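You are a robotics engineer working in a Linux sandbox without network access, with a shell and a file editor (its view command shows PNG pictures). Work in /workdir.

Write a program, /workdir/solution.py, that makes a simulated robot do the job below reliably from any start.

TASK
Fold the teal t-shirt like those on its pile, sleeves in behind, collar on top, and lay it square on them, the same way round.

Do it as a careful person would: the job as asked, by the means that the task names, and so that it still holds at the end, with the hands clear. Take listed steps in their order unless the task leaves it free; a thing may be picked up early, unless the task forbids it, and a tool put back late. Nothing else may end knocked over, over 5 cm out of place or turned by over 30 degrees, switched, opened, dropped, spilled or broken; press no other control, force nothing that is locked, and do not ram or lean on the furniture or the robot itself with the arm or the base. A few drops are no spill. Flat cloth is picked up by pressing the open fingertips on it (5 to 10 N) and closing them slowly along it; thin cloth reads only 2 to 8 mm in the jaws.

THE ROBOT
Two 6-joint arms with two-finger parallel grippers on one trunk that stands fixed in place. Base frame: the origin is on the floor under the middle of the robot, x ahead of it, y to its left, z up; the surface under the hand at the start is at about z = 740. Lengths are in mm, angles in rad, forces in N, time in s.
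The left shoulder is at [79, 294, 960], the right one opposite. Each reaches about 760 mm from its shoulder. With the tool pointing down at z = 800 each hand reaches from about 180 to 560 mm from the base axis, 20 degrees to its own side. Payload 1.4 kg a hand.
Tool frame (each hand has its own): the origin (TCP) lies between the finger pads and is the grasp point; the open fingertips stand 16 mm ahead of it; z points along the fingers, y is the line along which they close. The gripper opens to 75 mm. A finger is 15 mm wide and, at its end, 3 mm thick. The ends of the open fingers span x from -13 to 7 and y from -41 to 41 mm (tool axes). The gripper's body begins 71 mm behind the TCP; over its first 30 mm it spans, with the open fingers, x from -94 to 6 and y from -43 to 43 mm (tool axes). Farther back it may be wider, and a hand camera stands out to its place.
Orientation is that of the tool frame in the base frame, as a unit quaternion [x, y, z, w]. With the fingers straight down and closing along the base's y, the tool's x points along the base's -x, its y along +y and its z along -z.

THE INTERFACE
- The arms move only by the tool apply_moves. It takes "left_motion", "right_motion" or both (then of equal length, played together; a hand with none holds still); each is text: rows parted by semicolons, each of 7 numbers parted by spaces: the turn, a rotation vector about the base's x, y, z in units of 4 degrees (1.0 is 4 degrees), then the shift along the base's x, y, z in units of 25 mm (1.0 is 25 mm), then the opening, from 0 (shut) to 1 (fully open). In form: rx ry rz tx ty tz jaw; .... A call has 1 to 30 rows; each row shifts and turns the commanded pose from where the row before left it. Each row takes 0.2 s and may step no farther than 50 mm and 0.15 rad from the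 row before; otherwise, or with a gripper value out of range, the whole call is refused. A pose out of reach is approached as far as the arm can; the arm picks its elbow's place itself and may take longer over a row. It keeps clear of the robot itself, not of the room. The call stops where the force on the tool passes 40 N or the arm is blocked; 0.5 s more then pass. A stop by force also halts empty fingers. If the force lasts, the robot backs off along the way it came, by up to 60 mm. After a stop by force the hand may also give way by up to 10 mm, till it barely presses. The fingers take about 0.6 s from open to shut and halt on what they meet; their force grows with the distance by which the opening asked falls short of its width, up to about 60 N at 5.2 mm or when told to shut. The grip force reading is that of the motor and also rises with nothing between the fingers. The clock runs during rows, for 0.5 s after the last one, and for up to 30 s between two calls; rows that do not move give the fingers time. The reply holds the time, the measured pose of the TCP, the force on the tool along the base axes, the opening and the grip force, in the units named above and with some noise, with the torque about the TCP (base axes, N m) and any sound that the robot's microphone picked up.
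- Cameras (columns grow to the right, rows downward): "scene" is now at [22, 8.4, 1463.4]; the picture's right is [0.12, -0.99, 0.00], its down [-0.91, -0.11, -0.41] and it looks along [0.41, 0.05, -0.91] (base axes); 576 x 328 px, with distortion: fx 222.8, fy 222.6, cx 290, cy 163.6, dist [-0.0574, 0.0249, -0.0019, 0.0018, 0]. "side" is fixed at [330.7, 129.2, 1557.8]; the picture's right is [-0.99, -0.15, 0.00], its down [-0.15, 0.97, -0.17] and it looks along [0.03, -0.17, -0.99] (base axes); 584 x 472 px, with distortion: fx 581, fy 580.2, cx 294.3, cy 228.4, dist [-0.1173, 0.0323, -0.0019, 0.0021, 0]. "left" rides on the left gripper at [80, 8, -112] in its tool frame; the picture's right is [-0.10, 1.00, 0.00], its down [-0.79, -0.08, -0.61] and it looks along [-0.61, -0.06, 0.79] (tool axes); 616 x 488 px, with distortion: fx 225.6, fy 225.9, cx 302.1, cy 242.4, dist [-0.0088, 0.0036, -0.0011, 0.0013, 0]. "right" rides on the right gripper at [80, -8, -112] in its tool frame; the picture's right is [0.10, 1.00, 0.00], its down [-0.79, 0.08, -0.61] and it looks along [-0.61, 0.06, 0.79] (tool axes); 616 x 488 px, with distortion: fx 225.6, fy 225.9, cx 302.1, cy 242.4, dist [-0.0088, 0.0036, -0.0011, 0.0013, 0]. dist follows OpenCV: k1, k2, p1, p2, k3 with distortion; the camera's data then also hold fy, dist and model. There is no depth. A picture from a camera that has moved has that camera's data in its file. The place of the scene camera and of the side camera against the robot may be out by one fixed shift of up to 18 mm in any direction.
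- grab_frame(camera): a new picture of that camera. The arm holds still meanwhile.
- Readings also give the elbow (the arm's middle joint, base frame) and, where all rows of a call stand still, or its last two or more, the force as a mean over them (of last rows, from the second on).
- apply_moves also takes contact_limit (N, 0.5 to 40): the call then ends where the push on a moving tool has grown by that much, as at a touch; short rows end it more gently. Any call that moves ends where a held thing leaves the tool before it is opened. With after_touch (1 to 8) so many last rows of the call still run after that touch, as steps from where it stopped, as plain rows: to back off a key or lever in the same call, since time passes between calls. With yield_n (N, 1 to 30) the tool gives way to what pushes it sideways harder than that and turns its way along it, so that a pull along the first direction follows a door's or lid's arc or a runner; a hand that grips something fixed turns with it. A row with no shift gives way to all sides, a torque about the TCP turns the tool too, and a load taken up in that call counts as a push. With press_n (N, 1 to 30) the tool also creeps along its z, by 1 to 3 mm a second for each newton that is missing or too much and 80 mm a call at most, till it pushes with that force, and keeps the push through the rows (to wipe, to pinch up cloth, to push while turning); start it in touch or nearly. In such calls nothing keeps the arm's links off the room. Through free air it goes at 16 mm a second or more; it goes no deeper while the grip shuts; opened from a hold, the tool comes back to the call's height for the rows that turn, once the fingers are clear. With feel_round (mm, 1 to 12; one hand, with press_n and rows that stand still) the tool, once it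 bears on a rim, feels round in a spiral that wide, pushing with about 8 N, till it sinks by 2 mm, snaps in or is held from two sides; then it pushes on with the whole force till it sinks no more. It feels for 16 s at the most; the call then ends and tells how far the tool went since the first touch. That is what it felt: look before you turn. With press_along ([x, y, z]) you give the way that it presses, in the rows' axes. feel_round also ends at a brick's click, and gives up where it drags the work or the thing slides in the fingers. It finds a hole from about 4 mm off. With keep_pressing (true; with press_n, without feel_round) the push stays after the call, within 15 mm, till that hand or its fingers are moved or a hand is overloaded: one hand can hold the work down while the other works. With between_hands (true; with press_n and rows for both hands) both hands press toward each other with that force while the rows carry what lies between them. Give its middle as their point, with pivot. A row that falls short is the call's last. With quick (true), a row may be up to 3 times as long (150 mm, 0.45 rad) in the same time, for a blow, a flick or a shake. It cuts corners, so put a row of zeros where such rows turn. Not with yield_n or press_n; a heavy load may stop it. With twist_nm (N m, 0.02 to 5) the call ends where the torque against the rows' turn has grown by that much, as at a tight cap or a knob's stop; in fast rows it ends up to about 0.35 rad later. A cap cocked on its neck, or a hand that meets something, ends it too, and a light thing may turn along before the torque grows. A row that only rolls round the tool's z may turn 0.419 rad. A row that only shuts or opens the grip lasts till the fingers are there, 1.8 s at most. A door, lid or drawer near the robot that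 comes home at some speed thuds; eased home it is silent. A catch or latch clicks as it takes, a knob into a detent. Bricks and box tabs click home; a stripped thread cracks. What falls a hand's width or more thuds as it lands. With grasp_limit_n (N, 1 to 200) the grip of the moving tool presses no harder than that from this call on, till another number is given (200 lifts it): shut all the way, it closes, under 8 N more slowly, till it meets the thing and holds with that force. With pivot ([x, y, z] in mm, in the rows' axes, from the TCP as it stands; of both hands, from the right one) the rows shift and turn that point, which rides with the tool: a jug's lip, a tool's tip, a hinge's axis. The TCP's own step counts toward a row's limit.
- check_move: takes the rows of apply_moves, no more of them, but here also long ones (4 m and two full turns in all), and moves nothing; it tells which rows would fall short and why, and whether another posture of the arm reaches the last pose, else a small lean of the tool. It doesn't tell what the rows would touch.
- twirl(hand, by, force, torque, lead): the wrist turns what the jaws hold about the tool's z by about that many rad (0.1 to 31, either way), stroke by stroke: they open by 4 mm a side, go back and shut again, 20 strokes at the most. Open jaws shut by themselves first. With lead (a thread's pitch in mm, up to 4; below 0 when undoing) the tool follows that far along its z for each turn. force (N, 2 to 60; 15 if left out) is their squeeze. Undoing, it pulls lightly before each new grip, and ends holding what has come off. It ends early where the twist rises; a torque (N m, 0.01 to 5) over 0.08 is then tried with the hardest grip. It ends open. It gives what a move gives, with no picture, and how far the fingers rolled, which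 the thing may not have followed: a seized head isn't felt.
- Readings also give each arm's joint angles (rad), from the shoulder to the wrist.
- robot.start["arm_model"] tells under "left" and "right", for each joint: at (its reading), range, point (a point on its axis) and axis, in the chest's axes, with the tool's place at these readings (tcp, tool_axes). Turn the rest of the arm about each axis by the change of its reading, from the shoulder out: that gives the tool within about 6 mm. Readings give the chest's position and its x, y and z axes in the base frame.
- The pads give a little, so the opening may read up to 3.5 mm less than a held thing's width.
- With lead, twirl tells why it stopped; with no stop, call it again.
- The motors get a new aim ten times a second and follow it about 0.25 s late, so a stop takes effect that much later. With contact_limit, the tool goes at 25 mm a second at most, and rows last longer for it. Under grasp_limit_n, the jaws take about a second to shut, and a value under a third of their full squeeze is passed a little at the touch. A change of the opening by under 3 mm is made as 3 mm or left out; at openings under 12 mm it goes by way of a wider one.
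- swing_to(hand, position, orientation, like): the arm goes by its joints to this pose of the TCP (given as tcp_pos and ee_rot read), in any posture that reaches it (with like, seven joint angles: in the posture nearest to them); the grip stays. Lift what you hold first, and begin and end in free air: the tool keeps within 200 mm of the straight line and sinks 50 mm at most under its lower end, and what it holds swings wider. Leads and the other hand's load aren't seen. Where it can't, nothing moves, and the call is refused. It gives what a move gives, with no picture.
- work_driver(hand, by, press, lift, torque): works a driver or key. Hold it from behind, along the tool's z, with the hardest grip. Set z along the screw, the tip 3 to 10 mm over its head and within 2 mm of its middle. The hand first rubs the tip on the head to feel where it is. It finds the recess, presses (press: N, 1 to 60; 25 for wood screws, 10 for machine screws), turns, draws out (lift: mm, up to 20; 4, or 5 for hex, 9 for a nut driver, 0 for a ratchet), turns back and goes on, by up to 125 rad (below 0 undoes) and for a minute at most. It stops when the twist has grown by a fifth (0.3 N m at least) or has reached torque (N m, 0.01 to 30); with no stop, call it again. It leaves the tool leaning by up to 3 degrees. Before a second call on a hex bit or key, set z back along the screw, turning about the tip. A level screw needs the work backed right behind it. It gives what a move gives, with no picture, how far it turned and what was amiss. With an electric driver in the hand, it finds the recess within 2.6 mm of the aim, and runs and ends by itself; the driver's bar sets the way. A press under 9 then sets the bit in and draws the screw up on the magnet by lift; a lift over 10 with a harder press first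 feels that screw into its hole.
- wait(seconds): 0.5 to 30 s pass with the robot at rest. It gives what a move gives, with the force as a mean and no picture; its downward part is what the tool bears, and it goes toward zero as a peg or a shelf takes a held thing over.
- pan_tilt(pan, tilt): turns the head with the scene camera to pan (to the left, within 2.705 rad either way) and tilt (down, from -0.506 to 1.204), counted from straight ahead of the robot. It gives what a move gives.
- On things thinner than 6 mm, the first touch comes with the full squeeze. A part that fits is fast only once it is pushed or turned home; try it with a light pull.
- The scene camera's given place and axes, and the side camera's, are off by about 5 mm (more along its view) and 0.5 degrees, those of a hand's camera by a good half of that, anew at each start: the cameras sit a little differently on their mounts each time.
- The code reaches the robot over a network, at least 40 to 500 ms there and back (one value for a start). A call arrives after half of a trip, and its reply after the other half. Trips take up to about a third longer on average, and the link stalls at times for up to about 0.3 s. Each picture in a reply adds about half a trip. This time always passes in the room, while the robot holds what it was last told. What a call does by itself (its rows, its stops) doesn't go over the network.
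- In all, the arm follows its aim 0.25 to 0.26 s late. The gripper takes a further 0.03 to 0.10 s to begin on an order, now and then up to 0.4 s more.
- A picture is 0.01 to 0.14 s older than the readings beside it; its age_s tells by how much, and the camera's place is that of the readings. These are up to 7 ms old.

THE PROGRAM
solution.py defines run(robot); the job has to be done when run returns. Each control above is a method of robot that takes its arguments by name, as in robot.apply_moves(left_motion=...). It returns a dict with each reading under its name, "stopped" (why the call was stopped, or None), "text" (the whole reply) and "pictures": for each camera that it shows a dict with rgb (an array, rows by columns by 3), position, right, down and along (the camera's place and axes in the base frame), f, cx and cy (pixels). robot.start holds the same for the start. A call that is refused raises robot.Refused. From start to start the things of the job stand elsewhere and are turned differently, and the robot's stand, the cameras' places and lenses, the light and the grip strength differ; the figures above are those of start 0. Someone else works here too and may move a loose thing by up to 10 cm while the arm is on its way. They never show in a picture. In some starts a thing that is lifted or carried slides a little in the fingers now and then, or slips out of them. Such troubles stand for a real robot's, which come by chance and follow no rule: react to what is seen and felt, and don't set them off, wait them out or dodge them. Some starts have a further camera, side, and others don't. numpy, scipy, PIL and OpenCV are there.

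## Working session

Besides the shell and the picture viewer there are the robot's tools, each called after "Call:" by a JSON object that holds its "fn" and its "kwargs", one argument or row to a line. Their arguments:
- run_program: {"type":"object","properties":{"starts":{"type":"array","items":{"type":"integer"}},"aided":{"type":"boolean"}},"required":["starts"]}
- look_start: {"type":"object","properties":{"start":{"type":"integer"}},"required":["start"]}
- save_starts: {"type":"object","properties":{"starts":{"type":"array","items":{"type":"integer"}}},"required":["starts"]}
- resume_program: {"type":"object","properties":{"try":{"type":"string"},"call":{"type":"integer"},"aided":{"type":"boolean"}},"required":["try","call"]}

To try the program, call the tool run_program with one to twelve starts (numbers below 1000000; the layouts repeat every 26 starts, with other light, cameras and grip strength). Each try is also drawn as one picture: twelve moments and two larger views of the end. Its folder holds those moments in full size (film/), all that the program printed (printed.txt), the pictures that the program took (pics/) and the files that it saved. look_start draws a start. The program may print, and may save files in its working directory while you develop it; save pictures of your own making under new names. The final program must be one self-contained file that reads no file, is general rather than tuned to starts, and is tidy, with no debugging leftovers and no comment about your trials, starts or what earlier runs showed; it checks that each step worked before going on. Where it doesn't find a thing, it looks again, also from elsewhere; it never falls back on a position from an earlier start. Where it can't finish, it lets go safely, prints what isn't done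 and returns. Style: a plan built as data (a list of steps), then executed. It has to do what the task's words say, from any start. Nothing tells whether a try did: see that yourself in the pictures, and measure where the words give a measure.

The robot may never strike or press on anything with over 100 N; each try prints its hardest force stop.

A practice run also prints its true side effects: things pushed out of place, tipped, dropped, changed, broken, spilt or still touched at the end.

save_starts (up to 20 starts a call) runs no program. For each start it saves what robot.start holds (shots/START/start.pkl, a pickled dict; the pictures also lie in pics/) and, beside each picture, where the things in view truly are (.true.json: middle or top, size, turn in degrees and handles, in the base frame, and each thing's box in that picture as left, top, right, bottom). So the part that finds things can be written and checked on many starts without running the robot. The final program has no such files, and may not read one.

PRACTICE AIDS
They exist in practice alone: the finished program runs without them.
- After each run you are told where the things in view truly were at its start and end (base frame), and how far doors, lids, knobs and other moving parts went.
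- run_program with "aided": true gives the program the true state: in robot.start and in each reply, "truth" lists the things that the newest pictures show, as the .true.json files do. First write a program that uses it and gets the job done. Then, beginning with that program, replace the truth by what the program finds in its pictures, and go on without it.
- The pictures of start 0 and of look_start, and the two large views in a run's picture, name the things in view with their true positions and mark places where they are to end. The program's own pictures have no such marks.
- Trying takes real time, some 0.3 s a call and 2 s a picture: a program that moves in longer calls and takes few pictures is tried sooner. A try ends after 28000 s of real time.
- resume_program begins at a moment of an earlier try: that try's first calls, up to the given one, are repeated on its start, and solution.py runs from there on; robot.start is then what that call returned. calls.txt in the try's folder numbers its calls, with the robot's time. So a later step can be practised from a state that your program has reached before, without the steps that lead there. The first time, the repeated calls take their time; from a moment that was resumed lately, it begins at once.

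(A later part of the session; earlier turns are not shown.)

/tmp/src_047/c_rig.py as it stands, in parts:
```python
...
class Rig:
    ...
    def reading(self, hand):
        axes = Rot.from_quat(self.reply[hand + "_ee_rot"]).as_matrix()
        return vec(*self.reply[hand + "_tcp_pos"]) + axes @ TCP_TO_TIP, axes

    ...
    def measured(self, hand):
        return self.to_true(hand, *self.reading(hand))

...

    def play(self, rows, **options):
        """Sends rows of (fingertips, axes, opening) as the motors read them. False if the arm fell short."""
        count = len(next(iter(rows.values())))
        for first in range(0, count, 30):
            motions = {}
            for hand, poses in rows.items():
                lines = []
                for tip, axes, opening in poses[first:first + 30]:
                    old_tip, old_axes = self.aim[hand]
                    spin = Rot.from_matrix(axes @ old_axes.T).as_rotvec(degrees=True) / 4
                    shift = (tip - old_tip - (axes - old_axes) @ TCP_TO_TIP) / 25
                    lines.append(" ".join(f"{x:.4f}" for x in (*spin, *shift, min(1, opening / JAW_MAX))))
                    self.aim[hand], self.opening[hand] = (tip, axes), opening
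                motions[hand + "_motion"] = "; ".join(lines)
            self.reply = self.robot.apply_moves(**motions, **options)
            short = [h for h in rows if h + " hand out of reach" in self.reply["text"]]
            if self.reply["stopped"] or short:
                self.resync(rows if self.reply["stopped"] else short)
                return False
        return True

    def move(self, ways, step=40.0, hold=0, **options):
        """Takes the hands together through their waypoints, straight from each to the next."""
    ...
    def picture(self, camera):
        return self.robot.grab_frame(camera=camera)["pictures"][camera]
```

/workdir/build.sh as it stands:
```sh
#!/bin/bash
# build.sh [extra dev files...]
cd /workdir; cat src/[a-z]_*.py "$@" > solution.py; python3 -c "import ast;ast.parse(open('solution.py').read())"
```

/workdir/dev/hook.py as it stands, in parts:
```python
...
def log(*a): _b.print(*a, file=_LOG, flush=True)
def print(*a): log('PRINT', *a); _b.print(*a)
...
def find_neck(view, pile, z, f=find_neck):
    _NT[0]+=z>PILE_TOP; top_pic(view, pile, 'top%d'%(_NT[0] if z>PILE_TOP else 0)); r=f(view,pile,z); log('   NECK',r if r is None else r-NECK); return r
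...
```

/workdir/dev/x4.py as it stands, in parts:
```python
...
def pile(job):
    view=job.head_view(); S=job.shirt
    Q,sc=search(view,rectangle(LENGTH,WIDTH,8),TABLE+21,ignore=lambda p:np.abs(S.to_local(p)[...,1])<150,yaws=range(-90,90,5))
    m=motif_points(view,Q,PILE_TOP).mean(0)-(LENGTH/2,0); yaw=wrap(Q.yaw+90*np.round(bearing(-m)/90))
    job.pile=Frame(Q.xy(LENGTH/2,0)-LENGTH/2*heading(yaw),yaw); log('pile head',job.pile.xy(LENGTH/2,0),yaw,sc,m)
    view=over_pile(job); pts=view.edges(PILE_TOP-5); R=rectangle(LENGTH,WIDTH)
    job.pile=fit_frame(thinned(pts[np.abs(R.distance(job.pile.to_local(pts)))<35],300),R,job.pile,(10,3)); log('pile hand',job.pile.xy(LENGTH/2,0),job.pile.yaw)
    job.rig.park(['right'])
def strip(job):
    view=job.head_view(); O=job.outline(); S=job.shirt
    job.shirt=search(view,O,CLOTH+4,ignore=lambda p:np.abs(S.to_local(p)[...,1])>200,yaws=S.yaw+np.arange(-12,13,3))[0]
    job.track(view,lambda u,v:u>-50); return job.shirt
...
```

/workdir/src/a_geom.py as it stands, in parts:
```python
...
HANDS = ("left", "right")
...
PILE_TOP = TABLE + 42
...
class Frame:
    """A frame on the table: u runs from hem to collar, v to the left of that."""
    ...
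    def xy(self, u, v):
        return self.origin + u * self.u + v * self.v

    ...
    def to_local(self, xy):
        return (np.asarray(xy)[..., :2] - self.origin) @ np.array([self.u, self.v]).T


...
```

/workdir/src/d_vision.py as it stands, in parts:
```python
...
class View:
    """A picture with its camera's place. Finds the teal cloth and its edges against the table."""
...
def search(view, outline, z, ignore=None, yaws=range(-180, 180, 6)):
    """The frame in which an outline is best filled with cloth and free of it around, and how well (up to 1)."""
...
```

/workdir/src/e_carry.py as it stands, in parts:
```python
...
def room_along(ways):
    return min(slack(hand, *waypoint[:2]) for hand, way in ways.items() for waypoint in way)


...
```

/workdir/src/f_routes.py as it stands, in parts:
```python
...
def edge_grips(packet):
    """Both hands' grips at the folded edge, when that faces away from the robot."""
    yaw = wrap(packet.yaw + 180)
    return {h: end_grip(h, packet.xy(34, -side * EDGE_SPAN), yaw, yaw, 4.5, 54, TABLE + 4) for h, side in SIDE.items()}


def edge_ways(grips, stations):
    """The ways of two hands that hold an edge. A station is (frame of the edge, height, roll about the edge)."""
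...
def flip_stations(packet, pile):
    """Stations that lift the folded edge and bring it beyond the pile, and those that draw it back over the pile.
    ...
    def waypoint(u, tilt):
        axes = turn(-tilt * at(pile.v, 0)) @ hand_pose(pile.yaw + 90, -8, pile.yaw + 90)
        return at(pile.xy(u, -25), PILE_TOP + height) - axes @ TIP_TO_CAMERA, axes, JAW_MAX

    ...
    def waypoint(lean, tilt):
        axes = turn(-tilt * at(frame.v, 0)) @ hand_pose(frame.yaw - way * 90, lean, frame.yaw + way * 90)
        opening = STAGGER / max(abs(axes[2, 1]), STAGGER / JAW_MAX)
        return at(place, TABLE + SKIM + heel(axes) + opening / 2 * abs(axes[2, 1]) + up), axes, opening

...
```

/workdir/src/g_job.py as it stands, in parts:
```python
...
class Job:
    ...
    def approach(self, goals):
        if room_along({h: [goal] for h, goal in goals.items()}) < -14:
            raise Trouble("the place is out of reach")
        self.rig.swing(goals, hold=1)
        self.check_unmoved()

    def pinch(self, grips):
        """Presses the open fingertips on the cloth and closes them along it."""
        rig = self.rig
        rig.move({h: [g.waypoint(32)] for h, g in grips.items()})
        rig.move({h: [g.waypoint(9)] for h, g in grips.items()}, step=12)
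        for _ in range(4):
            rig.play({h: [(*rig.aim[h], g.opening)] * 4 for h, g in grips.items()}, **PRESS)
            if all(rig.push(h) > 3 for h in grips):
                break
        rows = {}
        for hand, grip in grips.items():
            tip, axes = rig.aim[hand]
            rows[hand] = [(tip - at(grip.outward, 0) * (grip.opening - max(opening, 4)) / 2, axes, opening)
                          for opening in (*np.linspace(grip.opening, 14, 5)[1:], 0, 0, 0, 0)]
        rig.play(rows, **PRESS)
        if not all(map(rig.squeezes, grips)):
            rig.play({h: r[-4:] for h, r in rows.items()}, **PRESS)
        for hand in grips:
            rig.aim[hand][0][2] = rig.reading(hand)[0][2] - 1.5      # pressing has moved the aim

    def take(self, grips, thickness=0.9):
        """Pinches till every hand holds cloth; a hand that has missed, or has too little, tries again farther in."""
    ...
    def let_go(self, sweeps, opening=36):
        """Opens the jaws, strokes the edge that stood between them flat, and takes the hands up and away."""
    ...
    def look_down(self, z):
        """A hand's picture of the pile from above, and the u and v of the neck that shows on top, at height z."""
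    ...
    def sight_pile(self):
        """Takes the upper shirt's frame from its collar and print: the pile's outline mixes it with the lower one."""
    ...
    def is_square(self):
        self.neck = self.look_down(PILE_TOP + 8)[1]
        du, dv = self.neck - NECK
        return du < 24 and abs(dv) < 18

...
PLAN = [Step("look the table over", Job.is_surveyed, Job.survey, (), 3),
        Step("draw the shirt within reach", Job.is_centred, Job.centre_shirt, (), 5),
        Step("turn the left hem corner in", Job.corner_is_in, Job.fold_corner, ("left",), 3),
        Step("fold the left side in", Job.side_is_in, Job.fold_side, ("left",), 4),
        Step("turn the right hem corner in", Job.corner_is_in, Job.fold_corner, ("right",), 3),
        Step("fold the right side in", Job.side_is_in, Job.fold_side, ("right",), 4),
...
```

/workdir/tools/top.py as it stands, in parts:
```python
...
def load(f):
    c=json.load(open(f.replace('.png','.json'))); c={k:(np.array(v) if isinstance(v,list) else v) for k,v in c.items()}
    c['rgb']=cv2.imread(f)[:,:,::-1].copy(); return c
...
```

```bash
cd /workdir && cat > dev/x17.py <<'E'
def where(job, tag):
    sp = job.rig.robot; job.rig.picture('scene'); T = sp.r.wait(seconds=0.5).get('truth', []); sp.n += 1
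    for t in T:
        if t['name'] == 'teal t-shirt':
            L = lambda p: job.pile.to_local(np.array(p)[..., :2]).round().astype(int).tolist()
            _b.print(tag, L((job.rig.measured('left')[0] + job.rig.measured('right')[0]) / 2), 'neck', L(t['neck']), 'hem', L(t['own_corners'][:2]))
def lay_x(self):
    self.sight_pile()
    rig, grips = self.rig, edge_grips(self.packet)
    so, sb = flip_stations(self.packet, self.pile)
    self.approach({h: g.waypoint(70) for h, g in grips.items()})
    self.take(grips, 4)
    P = self.pile
    S = lambda u, v, z, roll=0: (Frame(P.xy(u, v), P.yaw), z, roll)
    for tag, st in variant(so, sb, S):
        self.laid = True
        W = edge_ways(grips, st)
        rig.move(W, step=16)
        if tag: where(self, tag + ' room %.0f' % room_along(W))
    self.let_go({h: -33 * self.pile.u for h in HANDS}); where(self, 'end')
    self.look_down(PILE_TOP + 8)
PLAN[9] = PLAN[9]._replace(act=lay_x)
E
cat > dev/v.py <<'E'
def variant(so, sb, S):
    hi = lambda st, z: [(f, z, r) for f, _, r in st]
    return [('beside', so[:2] + hi(so[2:3], 162)), ('past', hi(so[3:-1], 162)), ('beyond', hi(so[-1:], 150)), ('b1', sb[:2]), ('', sb[2:])]
E
./build.sh dev/hook.py dev/x17.py dev/v.py dev/m17.py
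```

```text
(no output)
```

Call:
{"fn": "resume_program", "kwargs": {
  "try": "052_start163",
  "call": 172,
  "aided": true
}}

```text
start 163: the program ran to its end; ended at 349 s after 37 calls; force stops 0; side effects: tee pile was pushed out of place; picture: runs/054_start163/film.png
truly, at the start (base frame, mm): teal t-shirt middle [519.0, 104.0, 742.0], its own corners (two of the hem, then the upper outer ends) [[294.0, -70.0, 742.0], [282.0, 262.0, 742.0], [625.0, 360.0, 743.0], [643.0, -144.0, 743.0]], the middle of its top edge [722.0, 111.0, 742.0], 100% lying open; folded teal t-shirt middle [498.0, -426.0, 771.0], turned -108.0 degrees; folded teal t-shirt middle [507.0, -424.0, 750.0], turned -110.0 degrees
truly, at the end (base frame, mm): teal t-shirt middle [415.0, -153.0, 794.0], its own corners (two of the hem, then the upper outer ends) [[480.0, -92.0, 788.0], [503.0, -188.0, 790.0], [441.0, -87.0, 806.0], [474.0, -180.0, 788.0]], the middle of its top edge [533.0, -115.0, 783.0], 31% lying open
beside room 3 [328, 230] neck [229, 239] hem [[242, 280], [260, 196]]
past room 1 [324, -18] neck [269, 24] hem [[294, 53], [279, -27]]
beyond room 1 [324, -1] neck [265, 30] hem [[292, 65], [282, -22]]
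b1 room 2 [230, -2] neck [264, 31] hem [[278, 68], [275, -22]]
end [-83, 140] neck [227, 33] hem [[177, 63], [187, -35]]
```

```bash
cd /workdir && grep -A32 '== lay' runs/052_start163/log.txt | cut -c1-200 | grep -v '^   ' | tail -22; grep 'lay_x' runs/053_start163/log.txt | grep '|l' | cut -c1-170
```

```text
== lay the shirt on the pile
[174] head_view<look scene
[175] swing<look_down  t=286 |r26 [ 445 -129  935] e[ 1 -2 -1] F[-1 -1 -1] w75.0 g0
[176] hand_view<look_down right
[177] swing<park  t=292 |r24 [ 147 -556  946] e[ 4  0 -4] F[ 1 -1  1] w40.0 g0
[178] _sight<lay_on_pile scene
[180] swing<approach  t=299 |l24 [469 137 814] e[-9  2 -3] F[-1 -0  0] w53.9 g0 |r24 [493  14 815] e[ 6 -1 -2] F[-2 -0  1] w53.9 g0
[181] head_view<check_unmoved scene
[182] pinch<take  t=300 |l1 [473 136 777] e[-5  2 -2] F[-2 -1  1] w53.9 g0 |r1 [491  12 778] e[ 4 -3 -1] F[ 0  0 -0] w53.9 g0
[183] pinch<take  t=301 |l2 [473 137 754] e[-5  2 -2] F[-1  0  1] w53.9 g0 |r2 [492  12 757] e[ 5 -3  1] F[2 2 0] w53.9 g0
[184] pinch<take  t=302 |l4 [473 136 748] e[-5  2 -9] F[-2  1  7] w53.9 g1 |r4 [492  13 747] e[  5  -2 -10] F[-0 -1  4] w53.9 g0
[185] pinch<take  t=304 |l8 [458 130 750] e[ 6 -2 -7] F[3 2 9] w7.5 g18 |r8 [476  17 747] e[14  3 -9] F[ 2 -1  8] w7.0 g14
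[186] carry<lay_on_pile  t=311 |l30 [624 -91 872] e[-4  1 -3] F[-3  2  0] w6.6 g13 |r30 [ 649 -216  871] e[ 4 -3 -4] F[-1  0 -0] w6.6 g11
[187] carry<lay_on_pile  t=312 |l2 [621 -74 870] e[-5  0 -5] F[ 3 -2 -0] w6.6 g13 |r2 [ 645 -198  869] e[ 3 -3 -6] F[ 1 -0 -0] w6.6 g11
[188] lay_on_pile<carry_out  t=318 |l27 [ 324 -115  803] e[ 1 -0  0] F[ 1 -1  1] w6.4 g13 |r27 [ 351 -238  798] e[13 -2 -5] F[2 1 2] w6.6 g11
[189] let_go<lay_on_pile  t=319 |l1 [ 319 -115  802] e[-3 -0 -1] F[-1  0 -0] w36.3 g0 |r1 [ 344 -239  795] e[ 6 -3 -8] F[ 1  0 -1] w35.4 g0
[190] let_go<lay_on_pile  t=322 |l9 [ 284 -117  882] e[-6  2 -6] F[-1  1  0] w36.3 g0 |r9 [ 311 -244  881] e[ 5 -3 -7] F[ 0 -0 -1] w35.4 g0
[191] swing<park  t=328 |l25 [276 456 946] e[-6  2 -3] F[-1  0  0] w40.5 g0 |r25 [ 150 -560  943] e[ 6 -3 -7] F[-1  1 -2] w39.6 g0
[192] head_view<look scene
STATE {'model': {'left': [0.628, -1.937, 1.628, -2.722, -1.717, -3.988, 0.392, 0.243, 0.661, -0.766, -1.82, 0.297, -0.364, 0.004], 'right': [-0.489, -0.224, -0.686, 0.821, -0.362, -0.8, 0.415, 0.163, 
[193] side<dev_run scene
[195] side<dev_run side
[189] lay_x<carry_out  t=310 |l14 [592 154 872] e[-8 -0 -3] F[-3  1 -1] w7.3 g9 |r14 [621  33 869] e[ 4 -1 -6] F[-2 -2 -0] w6.6 g11
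[192] lay_x<carry_out  t=315 |l16 [624 -90 871] e[-5  1 -4] F[-0 -0  1] w7.3 g8 |r16 [ 649 -214  871] e[ 4 -2 -3] F[-3  1 -1] w6.6 g11
[195] lay_x<carry_out  t=318 |l2 [622 -73 871] e[-4  0 -4] F[ 2 -3 -1] w7.3 g8 |r2 [ 646 -195  868] e[ 3 -2 -7] F[2 0 0] w6.6 g11
[198] lay_x<carry_out  t=320 |l3 [586 -77 875] e[-5  1 -3] F[-0  2 -2] w7.0 g8 |r3 [ 612 -201  872] e[ 3 -2 -6] F[ 3  0 -0] w6.6 g11
[201] lay_x<carry_out  t=323 |l5 [528 -85 880] e[-4  1 -4] F[-1  2  0] w7.0 g7 |r5 [ 555 -209  879] e[ 6 -2 -5] F[-2  0 -2] w6.6 g11
[204] lay_x<carry_out  t=326 |l5 [469 -93 879] e[-4  1 -3] F[ 2 -3 -0] w7.0 g7 |r5 [ 495 -217  876] e[ 5 -1 -6] F[ 2 -0 -0] w6.6 g11
[207] lay_x<carry_out  t=330 |l6 [ 401 -103  852] e[-3  1 -2] F[ 1 -2  1] w7.0 g6 |r6 [ 425 -227  847] e[ 5 -2 -7] F[ 2 -0 -1] w6.6 g11
[210] lay_x<carry_out  t=333 |l5 [ 350 -110  814] e[-4  1 -3] F[ 1 -2  0] w7.0 g7 |r5 [ 375 -235  811] e[ 5 -3 -6] F[ 1 -0 -0] w6.6 g11
[213] lay_x<carry_out  t=335 |l3 [ 322 -115  802] e[-0  0 -1] F[1 1 1] w7.0 g8 |r3 [ 349 -238  799] e[10 -2 -4] F[2 0 2] w6.6 g11
[216] let_go<lay_x  t=338 |l1 [ 320 -115  801] e[-2  0 -2] F[ 0 -0  0] w36.1 g0 |r1 [ 345 -239  798] e[ 6 -3 -5] F[ 1  0 -0] w35.4 g0
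[217] let_go<lay_x  t=340 |l9 [ 283 -118  884] e[-7  2 -4] F[ 0  1 -0] w36.1 g0 |r9 [ 313 -244  881] e[ 6 -3 -7] F[ 0  0 -1] w35.4 g0
```

```bash
cd /workdir && cat > tools/laye.py <<'E'
import sys,glob,re,pickle
exec(''.join(open(f).read() for f in sorted(glob.glob('/workdir/src/[a-z]_*.py'))))
R=[]
def rows(l):
    o={}
    for m in re.finditer(r'\|([lr])\d+ \[([^\]]*)\] e\[([^\]]*)\].*? w([\d.]+)',l): o[m[1]]=(np.array(m[2].split(),float),np.array(m[3].split(),float),float(m[4]))
    return o
for r in sys.argv[1:]:
  for d in sorted(glob.glob(f'/workdir/runs/{r}_*')):
    T=open(d+'/log.txt').read()
    if '== lay' not in T or d.endswith(('045_start15','050_start130')): continue
    pre,post=T.split('== lay'); post=post.split('\n== ')[0]
    S=eval([l for l in post.split('\n') if l.startswith('STATE')][0][6:]); pk=Frame(S['packet'][:2],S['packet'][2]); pl=Frame(S['pile'][:2],S['pile'][2])
    v=View(pickle.load(open(d+'/top1.pkl','rb'))); n=find_neck(v,pl,PILE_TOP+8)
    L=post.split('\n'); P=[rows(l) for l in L if ' pinch<' in l]; C=[rows(l) for l in L if ' carry<' in l]; B=[rows(l) for l in L if ' lay_on_pile<' in l and '|l' in l]
    if any(len(p)<2 for p in P): print(d[-8:],'retake'); continue
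    op=[p for p in P if p['l'][2]>50][-1]; cl=P[-1]
    du=lambda p,f:(p['r'][1][:2]-p['l'][1][:2])@f
    R.append([n[1],du(op,-pk.u),du(cl,-pk.u),du(C[-1],pl.u),du(B[-1],pl.u),B[-1]['r'][1][2]-B[-1]['l'][1][2],B[-1]['l'][2]-B[-1]['r'][2]])
    if len(sys.argv)<3: print(d[-8:],np.round(R[-1],1))
R=np.array(R); np.set_printoptions(precision=2,suppress=True,linewidth=200)
print(len(R),'cols: neck, du open, du shut, du beyond, du end, dz end, dw'); print('mean',R.mean(0),'std',R.std(0)); print('corr',np.corrcoef(R.T)[0])
for c in ([1],[1,3],[2,3],[1,3,6],[2,3,6],[2,4,6],[1,2,3,4,5,6]):
    A=np.c_[R[:,c],np.ones(len(R))]; k=np.linalg.lstsq(A,R[:,0],rcond=None)[0]; print(c,k,'resid',(R[:,0]-A@k).std().round(1))
E
python3 tools/laye.py 047 050 052; python3 tools/laye.py 052 | head -12
```

```text
start139 retake
start181 retake
32 cols: neck, du open, du shut, du beyond, du end, dz end, dw
mean [ 1.53  1.47  1.78  0.95  3.14 -2.56 -1.14] std [15.1   3.24  3.1   2.81  4.14  1.68  2.18]
corr [1.   0.52 0.45 0.61 0.59 0.17 0.36]
[1] [ 2.41 -2.01] resid 12.9
[1, 3] [ 0.18  3.11 -1.69] resid 11.9
[2, 3] [ 0.5   2.92 -2.14] resid 11.9
[1, 3, 6] [0.12 3.   2.05 0.85] resid 11.1
[2, 3, 6] [0.25 2.94 2.02 0.59] resid 11.1
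[2, 4, 6] [ 0.34  1.73  1.27 -3.07] resid 11.9
[1, 2, 3, 4, 5, 6] [-0.54 -0.04  2.78  0.88 -0.04  1.63 -1.25] resid 10.9
start156 [ 0.  -0.2 -1.7  0.4  4.4  1.  -2.2]
start158 [28.   5.8  1.6  4.   6.9 -2.   0.4]
start163 [31.   9.7  8.4  7.5 11.6 -5.  -0.2]
start166 [-5.   8.5  7.7  7.1 11.9 -1.  -0.3]
start169 [-5.  -0.   3.  -1.8  4.2 -3.  -0.3]
start170 [20.   6.6  3.3  6.   8.9 -2.  -0.4]
start173 [ 0.   0.8  2.1  0.3  2.5 -4.  -0.5]
start174 [-20.   -4.9  -2.5  -5.7  -0.7  -4.   -3.3]
start176 [-11.    4.5   3.6  -0.    2.2  -1.   -4.3]
start181 retake
start182 [12.   1.1 -1.4  1.3  2.6  1.   0.6]
start202 [-5.  -0.3 -2.6  0.1 -2.  -4.  -4. ]
```

```bash
cd /workdir && for s in 163 166 174 181; do echo == $s; python3 - <<E
import re,numpy as np
L=open('runs/052_start$s/log.txt').read().split('\n')
acc={'l':[],'r':[]}
for l in L:
    if l.startswith('=='):
        if acc['l'] or acc['r']: print('  ',name[:28].ljust(28),*[(h,np.median(a,0).round().astype(int).tolist(),len(a)) for h,a in acc.items() if a])
        acc={'l':[],'r':[]}; name=l[3:]
    elif 'pinch' not in l:
        for m in re.finditer(r'\|([lr])\d+ \[([^\]]*)\] e\[([^\]]*)\]',l): acc[m[1]].append(np.array(m[3].split(),float))
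E
done; sed -n 3,6p runs/052_start163/log.txt | cut -c1-180
```

```text
== 163
   look the table over          ('l', [1, 0, 0], 8) ('r', [0, 0, 1], 8)
   draw the shirt within reach  ('l', [0, 0, -4], 10) ('r', [4, -1, -3], 10)
   turn the left hem corner in  ('l', [-3, -1, -1], 5)
   fold the left side in        ('l', [-4, 1, -2], 5)
   turn the right hem corner in ('r', [3, -1, -2], 5)
   fold the right side in       ('r', [4, 0, -2], 5)
   fold the hem up to the colla ('l', [-3, 0, -2], 5) ('r', [3, -2, -1], 5)
   turn the folded shirt round  ('l', [-4, 1, -4], 6)
   slide the pile within reach  ('r', [4, -3, 0], 15)
   lay the shirt on the pile    ('l', [-5, 1, -3], 7) ('r', [5, -3, -5], 9)
   pull it square on the pile   ('r', [1, -1, -4], 9)
== 166
   look the table over          ('l', [0, 0, 0], 8) ('r', [0, 1, 0], 8)
   draw the shirt within reach  ('l', [1, -1, -4], 5) ('r', [1, -1, -4], 5)
   turn the left hem corner in  ('l', [-1, 0, -2], 5)
   fold the left side in        ('l', [-3, -1, -2], 5)
   turn the right hem corner in ('r', [2, 0, -2], 6)
   fold the right side in       ('r', [2, -1, -3], 5)
   fold the hem up to the colla ('l', [-5, 0, 1], 5) ('r', [1, 0, 0], 5)
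   turn the folded shirt round  ('l', [-3, 0, -4], 6)
   slide the pile within reach  ('r', [1, 0, 0], 15)
   lay the shirt on the pile    ('l', [-5, -2, -5], 7) ('r', [1, 3, -4], 9)
   pull it square on the pile   ('r', [1, 2, -6], 2)
== 174
   look the table over          ('l', [0, 1, 0], 8) ('r', [0, 0, 1], 8)
   draw the shirt within reach  ('l', [0, 0, -6], 10) ('r', [-2, 0, -2], 10)
   turn the left hem corner in  ('l', [1, -1, -1], 5)
   fold the left side in        ('l', [1, 1, -7], 5)
   turn the right hem corner in ('r', [-3, -1, 0], 5)
   fold the right side in       ('r', [-2, -1, 2], 5)
   fold the hem up to the colla ('l', [1, -1, -2], 5) ('r', [-4, 1, -2], 5)
   turn the folded shirt round  ('l', [0, 0, -4], 6)
   slide the pile within reach  ('r', [-4, -1, -2], 11)
   lay the shirt on the pile    ('l', [1, -2, -2], 7) ('r', [-4, 0, -6], 9)
   pull it square on the pile   ('r', [-6, -1, -4], 9)
== 181
   look the table over          ('l', [0, 1, 0], 8) ('r', [0, 0, 1], 8)
   draw the shirt within reach  ('l', [0, -1, -5], 5) ('r', [-1, -1, -4], 5)
   turn the left hem corner in  ('l', [0, -1, -1], 5)
   fold the left side in        ('l', [0, -2, -2], 5)
   turn the right hem corner in ('r', [0, 0, -2], 5)
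   fold the right side in       ('r', [1, -1, -4], 5)
   fold the hem up to the colla ('l', [-3, -1, -1], 5) ('r', [0, 0, 0], 5)
   turn the folded shirt round  ('l', [-2, 0, -4], 6)
   slide the pile within reach  ('r', [0, -2, -1], 11)
   lay the shirt on the pile    ('l', [-4, 0, -2], 7) ('r', [2, -2, -5], 10)
   pull it square on the pile   ('r', [1, -2, -5], 9)
   truth pile [498.0, -426.0, 771.0] -18.0
   truth pile [507.0, -424.0, 750.0] -20.0
== look the table over
   done? False
```

```bash
cd /workdir && cat > tools/drift.py <<'E'
import sys,glob,re,numpy as np
np.set_printoptions(precision=1,suppress=True,linewidth=200)
D={}
for r in sys.argv[1:]:
  for d in sorted(glob.glob(f'/workdir/runs/{r}_*')):
    for h in 'lr':
      seq=[]
      for l in open(d+'/log.txt'):
        if l.startswith('=='): step=l[3:].strip()
        m=re.search(r'\|%s(\d+) \[([^\]]*)\] e\[([^\]]*)\].*? w([\d.]+)'%h,l)
        if m: seq.append((l.split()[1],np.array(m[3].split(),float),float(m[4]),step))
      for i,s in enumerate(seq):
        if s[0]=='swing<approach' and i+6<len(seq) and seq[i+1][0].startswith('pinch') and seq[i+3][0].startswith('pinch'):
          j=i+1
          while j<len(seq) and seq[j][0].startswith('pinch'): j+=1
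          k=j
          while k<len(seq) and not seq[k][0].startswith('swing'): k+=1
          if k<len(seq) and j-i<7: D.setdefault((s[3][:22],h),[]).append([seq[i-1][1],s[1],seq[i+1][1],seq[i+2][1],seq[i+3][1],seq[j][1],seq[k-1][1],seq[k][1]])
print('relative to e at 9 mm: park before, approach, 32, | press, carry end, let go, park after')
for k,v in D.items():
    v=np.array(v); r=v-v[:,3:4]
    f=lambda c:' '.join('%3.0f±%.1f'%(r[:,i,c].mean(),r[:,i,c].std()) for i in (0,1,2,4,5,6,7))
    print(k[0].ljust(22),k[1],len(v),'e9',v[:,3].mean(0),v[:,3].std(0)); print('      x',f(0),'| y',f(1))
E
python3 tools/drift.py 047 050 052
```

```text
relative to e at 9 mm: park before, approach, 32, | press, carry end, let go, park after
draw the shirt within  l 48 e9 [-0.2 -0.6  0. ] [1.2 1.2 1.9]
      x   1±2.0  -0±1.2   0±0.8   0±0.8   0±0.8  -0±0.8  -0±1.3 | y   1±1.5  -0±1.0  -0±0.8  -0±0.5  -0±0.9   0±0.8   1±1.4
turn the left hem corn l 36 e9 [-0.2 -0.2 -3.6] [1.3 1.2 1.9]
      x   0±1.4  -0±1.0   0±0.8  -1±0.5  -0±0.8  -0±0.9  -1±1.5 | y   0±1.4   0±1.2   0±1.0  -0±0.5  -0±1.4  -0±1.1   0±1.3
fold the left side in  l 37 e9 [-0.7 -0.3  0.1] [1.4 1.4 1.2]
      x  -0±1.3  -0±1.5   0±0.9  -0±0.6   0±2.7  -0±0.8   0±1.5 | y   0±1.7  -0±1.2   0±0.9   0±0.4   4±22.8   0±1.0   1±1.2
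fold the hem up to the l 39 e9 [-1.  -0.2 -3. ] [1.7 2.  1.7]
      x   0±1.6  -0±1.0   0±1.0   1±1.1  -2±1.0  -1±0.8   0±1.1 | y   0±1.3   0±0.9   0±0.9  -1±0.9  -1±1.2   0±1.1  -0±1.2
draw the shirt within  r 48 e9 [-0.1  0.4  0.2] [1.3 0.9 1.9]
      x   0±1.5   0±1.0   0±0.9   0±0.8   1±1.1   0±0.9   1±1.2 | y  -1±1.6   0±1.1  -0±0.8   0±0.6   0±1.1  -1±0.8  -1±1.6
turn the right hem cor r 41 e9 [ 0.1 -0.1 -3.5] [1.3 1.3 2.4]
      x   1±1.5  -0±1.2   0±0.7  -0±0.5  -1±1.9  -0±1.0   0±1.6 | y  -0±1.6  -0±1.1   0±0.9   0±0.7  -6±18.9   0±0.9  -0±1.3
fold the right side in r 36 e9 [ 0.1  0.1 -0.1] [1.7 1.3 1.1]
      x  -0±1.6  -0±1.3   0±0.8  -0±0.4   2±1.6  -1±1.0  -0±1.4 | y  -0±1.2   0±1.1   0±1.0   0±0.4  -0±1.1  -0±1.0  -0±1.4
fold the hem up to the r 39 e9 [-0.2 -0.2 -2.9] [2.2 1.6 1.8]
      x  -0±1.3  -0±1.1  -0±1.0   1±1.2  -2±1.0  -1±0.9  -0±1.0 | y  -0±1.3  -0±1.2   0±0.9   1±1.0   1±0.9  -0±1.2  -1±1.0
turn the folded shirt  l 35 e9 [-1.5 -0.2  0.5] [1.8 1.9 1. ]
      x   1±1.1  -1±1.3   0±1.1   0±0.6  -1±1.2  -0±0.9   0±1.1 | y  -0±1.6   0±1.0   0±0.8  -1±0.7  -0±0.9   0±0.8   1±1.2
lay the shirt on the p l 35 e9 [-1.9  0.1 -3.2] [1.9 1.9 1. ]
      x   1±1.4  -0±1.4   0±0.9  -0±0.8  -1±1.0  -0±0.9   0±1.1 | y   0±1.2   0±1.0   0±0.8  -0±0.6  -1±1.1  -0±0.9   0±1.3
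lay the shirt on the p r 35 e9 [-0.6 -0.   0.4] [2.2 1.9 1.5]
      x   0±1.4  -0±1.5   0±1.0  -0±0.8  -1±1.1   0±1.0   0±1.0 | y   0±1.4   0±1.1   0±0.9   1±0.7   0±0.8   0±1.3   0±1.1
pull it square on the  r 6 e9 [-0.5 -0.8 -4.2] [3.5 2.1 1.3]
      x   0±2.6   1±0.7   0±0.7  -1±0.5  -1±0.7  -0±0.7   0±1.5 | y   0±1.9  -0±0.7   1±1.0   0±0.5   1±2.1   0±0.9   0±1.5
```

```bash
cd /workdir && python3 - <<'E'
import re
p='src/c_rig.py'; s=open(p).read()
s=s.replace('''    def play(self, rows, **options):''','''    def true_up(self, hands):
        """Takes the fingertips' aim from their reading, at rest in free air: each press shifts the robot's own aim."""
        for hand in hands:
            self.aim[hand] = self.reading(hand)[0], self.aim[hand][1]

    def play(self, rows, **options):''')
open(p,'w').write(s)
p='src/g_job.py'; s=open(p).read()
s=s.replace('''        rig.move({h: [g.waypoint(32)] for h, g in grips.items()})
''','''        rig.move({h: [g.waypoint(32)] for h, g in grips.items()})
        rig.true_up(grips)
''')
open(p,'w').write(s)
E
cat tools/ret.py | head -30; awk '/== fold the hem/,/== slide/' runs/052_start181/log.txt | grep -v STATE | grep -E 'truth \{|est|pinch|carry|==|turn_p' | cut -c1-210
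```

```text
# ret.py RUN stepidx : zoomed head pictures of the pile through a step
exec(open('/workdir/tools/steps.py').read().split("if __name__")[0])
import glob
G={}; exec(''.join(open(f).read() for f in sorted(glob.glob('/workdir/src/[a-z]_*.py'))),G)
d=sys.argv[1]; S=states(d)[0]; ims=[]
for i,w,f in shots(d,'scene'):
    if i in eval(sys.argv[2]) and re.search(sys.argv[3],w):
        v=G['View'](cam(f,S))
        try: m=G['find_motif'](v,795)
        except Exception: continue
        x,y=v.pixels(np.array([[m[0]+35,m[1],780.]]))[0].astype(int)
        a=cv2.resize(cv2.imread(f)[max(0,y-45):y+45,x-50:x+50],(300,270),interpolation=cv2.INTER_CUBIC); cv2.putText(a,f'{i} '+f.split('/')[-1][:3]+w[9:18],(2,14),0,.5,(0,255,255)); ims.append(a)
n=min(5,len(ims)); ims+=[0*ims[0]]*(-len(ims)%n)
cv2.imwrite('/workdir/view/a.png',np.vstack([np.hstack(ims[i:i+n]) for i in range(0,len(ims),n)]))
== fold the hem up to the collar
   est shirt [262.  -3.] -1; pile [ 417. -433.] -27; base [ 431. -437.] -29
   truth {'own_corners': [[275.0, -45.0, 757.0], [280.0, 50.0, 761.0], [598.0, -37.0, 753.0], [604.0, 55.0, 754.0]], 'neck': [683.0, 8.0, 742.0], 'top_z': 777.0, 'corners': [[264.0, 88.0, 749.0], [257.0, -81.0,
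[110] pinch<take  t=147 |l1 [272  63 773] e[-2 -3 -5] F[0 0 1] w39.9 g0 |r1 [269 -69 775] e[ 3  0 -3] F[-0 -0 -1] w39.7 g0
[111] pinch<take  t=148 |l2 [273  63 751] e[-2 -3 -4] F[-1  0  1] w39.9 g0 |r2 [268 -70 751] e[ 2 -1 -4] F[ 0 -1  2] w39.7 g0
[112] pinch<take  t=150 |l4 [275  62 749] e[-0 -4 -7] F[-1  2  8] w39.8 g0 |r4 [269 -68 747] e[ 3  1 -8] F[-2 -1 10] w39.6 g0
[113] pinch<take  t=152 |l8 [289  59 750] e[-4 -7 -5] F[-2  1  6] w3.8 g19 |r8 [283 -66 748] e[-1  4 -6] F[-1 -0  7] w3.6 g16
[114] carry<fold_in_half  t=156 |l20 [632  67 772] e[-5 -1  1] F[ 2 -0 -1] w3.6 g18 |r20 [643 -66 771] e[-0  1  0] F[1 1 1] w3.4 g13
   est shirt [262.  -3.] -1; packet [482. -10.] 5; pile [ 417. -433.] -27; base [ 431. -437.] -29
   truth {'own_corners': [[669.0, -13.0, 744.0], [656.0, 65.0, 749.0], [598.0, -40.0, 751.0], [601.0, 53.0, 750.0]], 'neck': [683.0, 7.0, 742.0], 'top_z': 786.0, 'corners': [[474.0, 87.0, 756.0], [487.0, -91.0,
   est shirt [262.  -3.] -1; packet [482. -10.] 5; pile [ 417. -433.] -27; base [ 431. -437.] -29
   truth {'own_corners': [[669.0, -13.0, 744.0], [656.0, 65.0, 749.0], [598.0, -40.0, 751.0], [601.0, 53.0, 750.0]], 'neck': [683.0, 7.0, 742.0], 'top_z': 786.0, 'corners': [[474.0, 87.0, 756.0], [487.0, -91.0,
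== turn the folded shirt round
   est shirt [262.  -3.] -1; packet [482. -10.] 5; pile [ 417. -433.] -27; base [ 431. -437.] -29
   truth {'own_corners': [[669.0, -13.0, 744.0], [656.0, 65.0, 749.0], [598.0, -40.0, 751.0], [601.0, 53.0, 750.0]], 'neck': [683.0, 7.0, 742.0], 'top_z': 786.0, 'corners': [[474.0, 87.0, 756.0], [487.0, -91.0,
[125] pinch<take  t=172 |l1 [484  80 776] e[-2  0  0] F[2 0 0] w53.6 g0
[126] pinch<take  t=172 |l2 [484  79 753] e[-2 -0  0] F[-1 -0  3] w53.6 g0
[127] pinch<take  t=174 |l4 [484  78 750] e[-2 -1 -3] F[-0  0  5] w53.6 g0
[128] pinch<take  t=176 |l8 [498  63 751] e[-8 -1 -2] F[-2  2  7] w7.0 g11
[129] turn_packet<carry_out  t=183 |l30 [289 253 757] e[-5  0 -5] F[-1  0  1] w3.7 g60
[130] turn_packet<carry_out  t=188 |l25 [469  -8 760] e[-2  1 -2] F[-1  2  1] w3.4 g59
[131] let_go<turn_packet  t=189 |l1 [470 -11 760] e[-1 -1 -2] F[-0  1 -0] w36.4 g0
[132] let_go<turn_packet  t=191 |l8 [491 -28 840] e[-3  1 -7] F[ 3 -1  0] w36.4 g0
   est shirt [262.  -3.] -1; packet [502.  59.] -178; pile [ 417. -433.] -27; base [ 431. -437.] -29
   truth {'own_corners': [[295.0, 95.0, 744.0], [311.0, 5.0, 750.0], [368.0, 117.0, 751.0], [359.0, 24.0, 749.0]], 'neck': [280.0, 74.0, 742.0], 'top_z': 780.0, 'corners': [[290.0, 165.0, 744.0], [285.0, -18.0,
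   est shirt [262.  -3.] -1; packet [502.  59.] -178; pile [ 417. -433.] -27; base [ 431. -437.] -29
   truth {'own_corners': [[295.0, 95.0, 744.0], [311.0, 5.0, 750.0], [368.0, 117.0, 751.0], [359.0, 24.0, 749.0]], 'neck': [280.0, 74.0, 742.0], 'top_z': 780.0, 'corners': [[290.0, 165.0, 744.0], [285.0, -18.0,
== slide the pile within reach
```

```bash
cd /workdir && sed -i 's/return du < 24 and abs(dv) < 18/return du < 24 and abs(dv) < 22/' src/g_job.py && ./build.sh dev/hook.py
```

```text
(no output)
```

Call:
{"fn": "run_program", "kwargs": {
  "starts": [158,163,170,174,181,261,263,264,265,266,268,269],
  "aided": true
}}

```text
start 158: the program ran to its end; ended at 452 s after 226 calls; force stops 0; side effects: none; picture: runs/055_start158/film.png
truly, at the start (base frame, mm): teal t-shirt middle [517.0, -72.0, 742.0], its own corners (two of the hem, then the upper outer ends) [[370.0, -317.0, 742.0], [238.0, -12.0, 742.0], [522.0, 205.0, 743.0], [722.0, -259.0, 743.0]], the middle of its top edge [703.0, 8.0, 742.0], 100% lying open; folded teal t-shirt middle [441.0, -503.0, 771.0], turned -70.0 degrees; folded teal t-shirt middle [450.0, -494.0, 750.0], turned -72.0 degrees
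truly, at the end (base frame, mm): teal t-shirt middle [433.0, -503.0, 796.0], its own corners (two of the hem, then the upper outer ends) [[500.0, -436.0, 788.0], [491.0, -523.0, 793.0], [471.0, -452.0, 805.0], [494.0, -536.0, 793.0]], the middle of its top edge [549.0, -475.0, 783.0], 28% lying open; folded teal t-shirt middle [438.0, -502.0, 771.0], turned -81.0 degrees; folded teal t-shirt middle [450.0, -495.0, 750.0], turned -80.0 degrees

start 163: the program ran to its end; ended at 460 s after 246 calls; force stops 0; side effects: none; picture: runs/055_start163/film.png
truly, at the start (base frame, mm): teal t-shirt middle [519.0, 104.0, 742.0], its own corners (two of the hem, then the upper outer ends) [[294.0, -70.0, 742.0], [282.0, 262.0, 742.0], [625.0, 360.0, 743.0], [643.0, -144.0, 743.0]], the middle of its top edge [722.0, 111.0, 742.0], 100% lying open; folded teal t-shirt middle [498.0, -426.0, 771.0], turned -108.0 degrees; folded teal t-shirt middle [507.0, -424.0, 750.0], turned -110.0 degrees
truly, at the end (base frame, mm): teal t-shirt middle [495.0, -424.0, 794.0], its own corners (two of the hem, then the upper outer ends) [[584.0, -410.0, 789.0], [534.0, -480.0, 789.0], [552.0, -379.0, 801.0], [532.0, -477.0, 797.0]], the middle of its top edge [617.0, -454.0, 783.0], 29% lying open; folded teal t-shirt middle [512.0, -434.0, 771.0], turned -108.0 degrees; folded teal t-shirt middle [523.0, -437.0, 750.0], turned -109.0 degrees

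start 170: the program ran to its end; ended at 381 s after 202 calls; force stops 0; side effects: none; picture: runs/055_start170/film.png
truly, at the start (base frame, mm): teal t-shirt middle [449.0, -36.0, 742.0], its own corners (two of the hem, then the upper outer ends) [[194.0, -164.0, 742.0], [246.0, 165.0, 742.0], [602.0, 195.0, 743.0], [523.0, -303.0, 743.0]], the middle of its top edge [649.0, -68.0, 742.0], 100% lying open; folded teal t-shirt middle [397.0, -492.0, 771.0], turned -67.0 degrees; folded teal t-shirt middle [405.0, -485.0, 750.0], turned -69.0 degrees
truly, at the end (base frame, mm): teal t-shirt middle [374.0, -495.0, 796.0], its own corners (two of the hem, then the upper outer ends) [[436.0, -443.0, 794.0], [457.0, -534.0, 788.0], [411.0, -445.0, 800.0], [428.0, -537.0, 801.0]], the middle of its top edge [489.0, -478.0, 783.0], 27% lying open; folded teal t-shirt middle [396.0, -490.0, 771.0], turned -79.0 degrees; folded teal t-shirt middle [403.0, -482.0, 750.0], turned -78.0 degrees

start 174: the program ran to its end; ended at 468 s after 265 calls; force stops 1, the hardest at 40 N; side effects: tee pile was pushed out of place; picture: runs/055_start174/film.png
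truly, at the start (base frame, mm): teal t-shirt middle [497.0, -110.0, 742.0], its own corners (two of the hem, then the upper outer ends) [[228.0, -205.0, 742.0], [321.0, 114.0, 742.0], [677.0, 101.0, 743.0], [537.0, -384.0, 743.0]], the middle of its top edge [692.0, -166.0, 742.0], 100% lying open
truly, at the end (base frame, mm): teal t-shirt middle [426.0, -434.0, 796.0], its own corners (two of the hem, then the upper outer ends) [[502.0, -399.0, 789.0], [472.0, -468.0, 794.0], [484.0, -400.0, 794.0], [457.0, -487.0, 801.0]], the middle of its top edge [549.0, -452.0, 783.0], 29% lying open; folded teal t-shirt middle [441.0, -432.0, 771.0], turned -95.0 degrees; folded teal t-shirt middle [450.0, -436.0, 750.0], turned -95.0 degrees
FAILED slide the pile back

start 181: the program ran to its end; ended at 352 s after 209 calls; force stops 0; side effects: none; picture: runs/055_start181/film.png
truly, at the start (base frame, mm): teal t-shirt middle [448.0, 12.0, 742.0], its own corners (two of the hem, then the upper outer ends) [[186.0, -101.0, 742.0], [258.0, 224.0, 742.0], [615.0, 233.0, 743.0], [505.0, -260.0, 743.0]], the middle of its top edge [646.0, -32.0, 742.0], 100% lying open; folded teal t-shirt middle [428.0, -429.0, 771.0], turned -115.0 degrees; folded teal t-shirt middle [437.0, -425.0, 750.0], turned -118.0 degrees
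truly, at the end (base frame, mm): teal t-shirt middle [430.0, -422.0, 796.0], its own corners (two of the hem, then the upper outer ends) [[495.0, -431.0, 798.0], [477.0, -473.0, 796.0], [482.0, -388.0, 812.0], [459.0, -489.0, 800.0]], the middle of its top edge [544.0, -464.0, 782.0], 29% lying open; folded teal t-shirt middle [432.0, -432.0, 771.0], turned -115.0 degrees; folded teal t-shirt middle [438.0, -430.0, 750.0], turned -115.0 degrees

start 261: the program ran to its end; ended at 329 s after 208 calls; force stops 0; side effects: none; picture: runs/055_start261/film.png
truly, at the start (base frame, mm): teal t-shirt middle [485.0, -4.0, 742.0], its own corners (two of the hem, then the upper outer ends) [[277.0, -199.0, 742.0], [234.0, 131.0, 742.0], [567.0, 261.0, 743.0], [631.0, -240.0, 743.0]], the middle of its top edge [686.0, 22.0, 742.0], 100% lying open; folded teal t-shirt middle [403.0, -489.0, 771.0], turned -59.0 degrees; folded teal t-shirt middle [408.0, -484.0, 750.0], turned -62.0 degrees
truly, at the end (base frame, mm): teal t-shirt middle [370.0, -487.0, 795.0], its own corners (two of the hem, then the upper outer ends) [[451.0, -421.0, 790.0], [454.0, -509.0, 799.0], [394.0, -428.0, 805.0], [420.0, -523.0, 802.0]], the middle of its top edge [475.0, -462.0, 784.0], 27% lying open; folded teal t-shirt middle [383.0, -491.0, 771.0], turned -79.0 degrees; folded teal t-shirt middle [393.0, -482.0, 750.0], turned -79.0 degrees
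turn the right hem corner in: the cloth has slipped from the fingers

start 263: the program ran to its end; ended at 344 s after 202 calls; force stops 0; side effects: none; picture: runs/055_start263/film.png
truly, at the start (base frame, mm): teal t-shirt middle [425.0, -92.0, 742.0], its own corners (two of the hem, then the upper outer ends) [[214.0, -284.0, 742.0], [176.0, 47.0, 742.0], [511.0, 172.0, 743.0], [568.0, -330.0, 743.0]], the middle of its top edge [627.0, -69.0, 742.0], 100% lying open; folded teal t-shirt middle [382.0, -457.0, 771.0], turned -67.0 degrees; folded teal t-shirt middle [390.0, -450.0, 750.0], turned -69.0 degrees
truly, at the end (base frame, mm): teal t-shirt middle [375.0, -459.0, 795.0], its own corners (two of the hem, then the upper outer ends) [[465.0, -425.0, 792.0], [431.0, -484.0, 796.0], [408.0, -405.0, 795.0], [416.0, -500.0, 806.0]], the middle of its top edge [482.0, -438.0, 784.0], 27% lying open; folded teal t-shirt middle [388.0, -457.0, 771.0], turned -79.0 degrees; folded teal t-shirt middle [395.0, -450.0, 750.0], turned -79.0 degrees

start 264: the program ran to its end; ended at 389 s after 200 calls; force stops 0; side effects: none; picture: runs/055_start264/film.png
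truly, at the start (base frame, mm): teal t-shirt middle [508.0, -12.0, 742.0], its own corners (two of the hem, then the upper outer ends) [[314.0, -221.0, 742.0], [248.0, 105.0, 742.0], [570.0, 258.0, 743.0], [671.0, -236.0, 743.0]], the middle of its top edge [707.0, 29.0, 742.0], 100% lying open; folded teal t-shirt middle [352.0, -499.0, 771.0], turned -88.0 degrees; folded teal t-shirt middle [362.0, -494.0, 750.0], turned -91.0 degrees
truly, at the end (base frame, mm): teal t-shirt middle [349.0, -497.0, 795.0], its own corners (two of the hem, then the upper outer ends) [[435.0, -453.0, 787.0], [426.0, -567.0, 796.0], [391.0, -450.0, 806.0], [392.0, -542.0, 798.0]], the middle of its top edge [465.0, -499.0, 783.0], 29% lying open; folded teal t-shirt middle [360.0, -501.0, 771.0], turned -96.0 degrees; folded teal t-shirt middle [371.0, -505.0, 750.0], turned -95.0 degrees

start 265: the program ran to its end; ended at 422 s after 229 calls; force stops 0; side effects: none; picture: runs/055_start265/film.png
truly, at the start (base frame, mm): teal t-shirt middle [459.0, -104.0, 742.0], its own corners (two of the hem, then the upper outer ends) [[221.0, -261.0, 742.0], [235.0, 72.0, 742.0], [585.0, 143.0, 743.0], [563.0, -361.0, 743.0]], the middle of its top edge [662.0, -113.0, 742.0], 100% lying open; folded teal t-shirt middle [457.0, -447.0, 771.0], turned -104.0 degrees; folded teal t-shirt middle [466.0, -447.0, 750.0], turned -106.0 degrees
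truly, at the end (base frame, mm): teal t-shirt middle [453.0, -445.0, 796.0], its own corners (two of the hem, then the upper outer ends) [[529.0, -448.0, 791.0], [489.0, -502.0, 793.0], [521.0, -415.0, 799.0], [465.0, -504.0, 802.0]], the middle of its top edge [565.0, -490.0, 783.0], 29% lying open; folded teal t-shirt middle [466.0, -442.0, 771.0], turned -109.0 degrees; folded teal t-shirt middle [473.0, -446.0, 750.0], turned -111.0 degrees

start 266: the program ran to its end; ended at 334 s after 202 calls; force stops 0; side effects: none; picture: runs/055_start266/film.png
truly, at the start (base frame, mm): teal t-shirt middle [426.0, 129.0, 742.0], its own corners (two of the hem, then the upper outer ends) [[173.0, -2.0, 742.0], [221.0, 328.0, 742.0], [577.0, 362.0, 743.0], [503.0, -137.0, 743.0]], the middle of its top edge [627.0, 99.0, 742.0], 100% lying open; folded teal t-shirt middle [424.0, -302.0, 771.0], turned -109.0 degrees; folded teal t-shirt middle [434.0, -300.0, 750.0], turned -112.0 degrees
truly, at the end (base frame, mm): teal t-shirt middle [419.0, -292.0, 796.0], its own corners (two of the hem, then the upper outer ends) [[521.0, -303.0, 796.0], [476.0, -337.0, 792.0], [471.0, -248.0, 803.0], [445.0, -359.0, 792.0]], the middle of its top edge [528.0, -330.0, 783.0], 28% lying open; folded teal t-shirt middle [431.0, -303.0, 771.0], turned -111.0 degrees; folded teal t-shirt middle [438.0, -306.0, 750.0], turned -113.0 degrees

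start 268: the program ran to its end; ended at 293 s after 184 calls; force stops 0; side effects: none; picture: runs/055_start268/film.png
truly, at the start (base frame, mm): teal t-shirt middle [499.0, 13.0, 742.0], its own corners (two of the hem, then the upper outer ends) [[260.0, -142.0, 742.0], [276.0, 190.0, 742.0], [626.0, 259.0, 743.0], [601.0, -245.0, 743.0]], the middle of its top edge [702.0, 3.0, 742.0], 100% lying open; folded teal t-shirt middle [456.0, -390.0, 771.0], turned -67.0 degrees; folded teal t-shirt middle [464.0, -382.0, 750.0], turned -70.0 degrees
truly, at the end (base frame, mm): teal t-shirt middle [446.0, -386.0, 797.0], its own corners (two of the hem, then the upper outer ends) [[504.0, -346.0, 801.0], [491.0, -399.0, 803.0], [484.0, -327.0, 808.0], [504.0, -425.0, 800.0]], the middle of its top edge [562.0, -363.0, 783.0], 28% lying open; folded teal t-shirt middle [460.0, -392.0, 771.0], turned -84.0 degrees; folded teal t-shirt middle [469.0, -386.0, 750.0], turned -84.0 degrees

start 269: the program ran to its end; ended at 358 s after 199 calls; force stops 0; side effects: none; picture: runs/055_start269/film.png
truly, at the start (base frame, mm): teal t-shirt middle [490.0, 33.0, 742.0], its own corners (two of the hem, then the upper outer ends) [[254.0, -126.0, 742.0], [264.0, 207.0, 742.0], [613.0, 282.0, 743.0], [597.0, -223.0, 743.0]], the middle of its top edge [693.0, 27.0, 742.0], 100% lying open; folded teal t-shirt middle [423.0, -406.0, 771.0], turned -117.0 degrees; folded teal t-shirt middle [432.0, -403.0, 750.0], turned -119.0 degrees
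truly, at the end (base frame, mm): teal t-shirt middle [408.0, -398.0, 794.0], its own corners (two of the hem, then the upper outer ends) [[503.0, -418.0, 789.0], [460.0, -473.0, 797.0], [461.0, -372.0, 799.0], [424.0, -464.0, 795.0]], the middle of its top edge [513.0, -441.0, 783.0], 28% lying open; folded teal t-shirt middle [421.0, -407.0, 771.0], turned -116.0 degrees; folded teal t-shirt middle [428.0, -406.0, 750.0], turned -116.0 degrees
```

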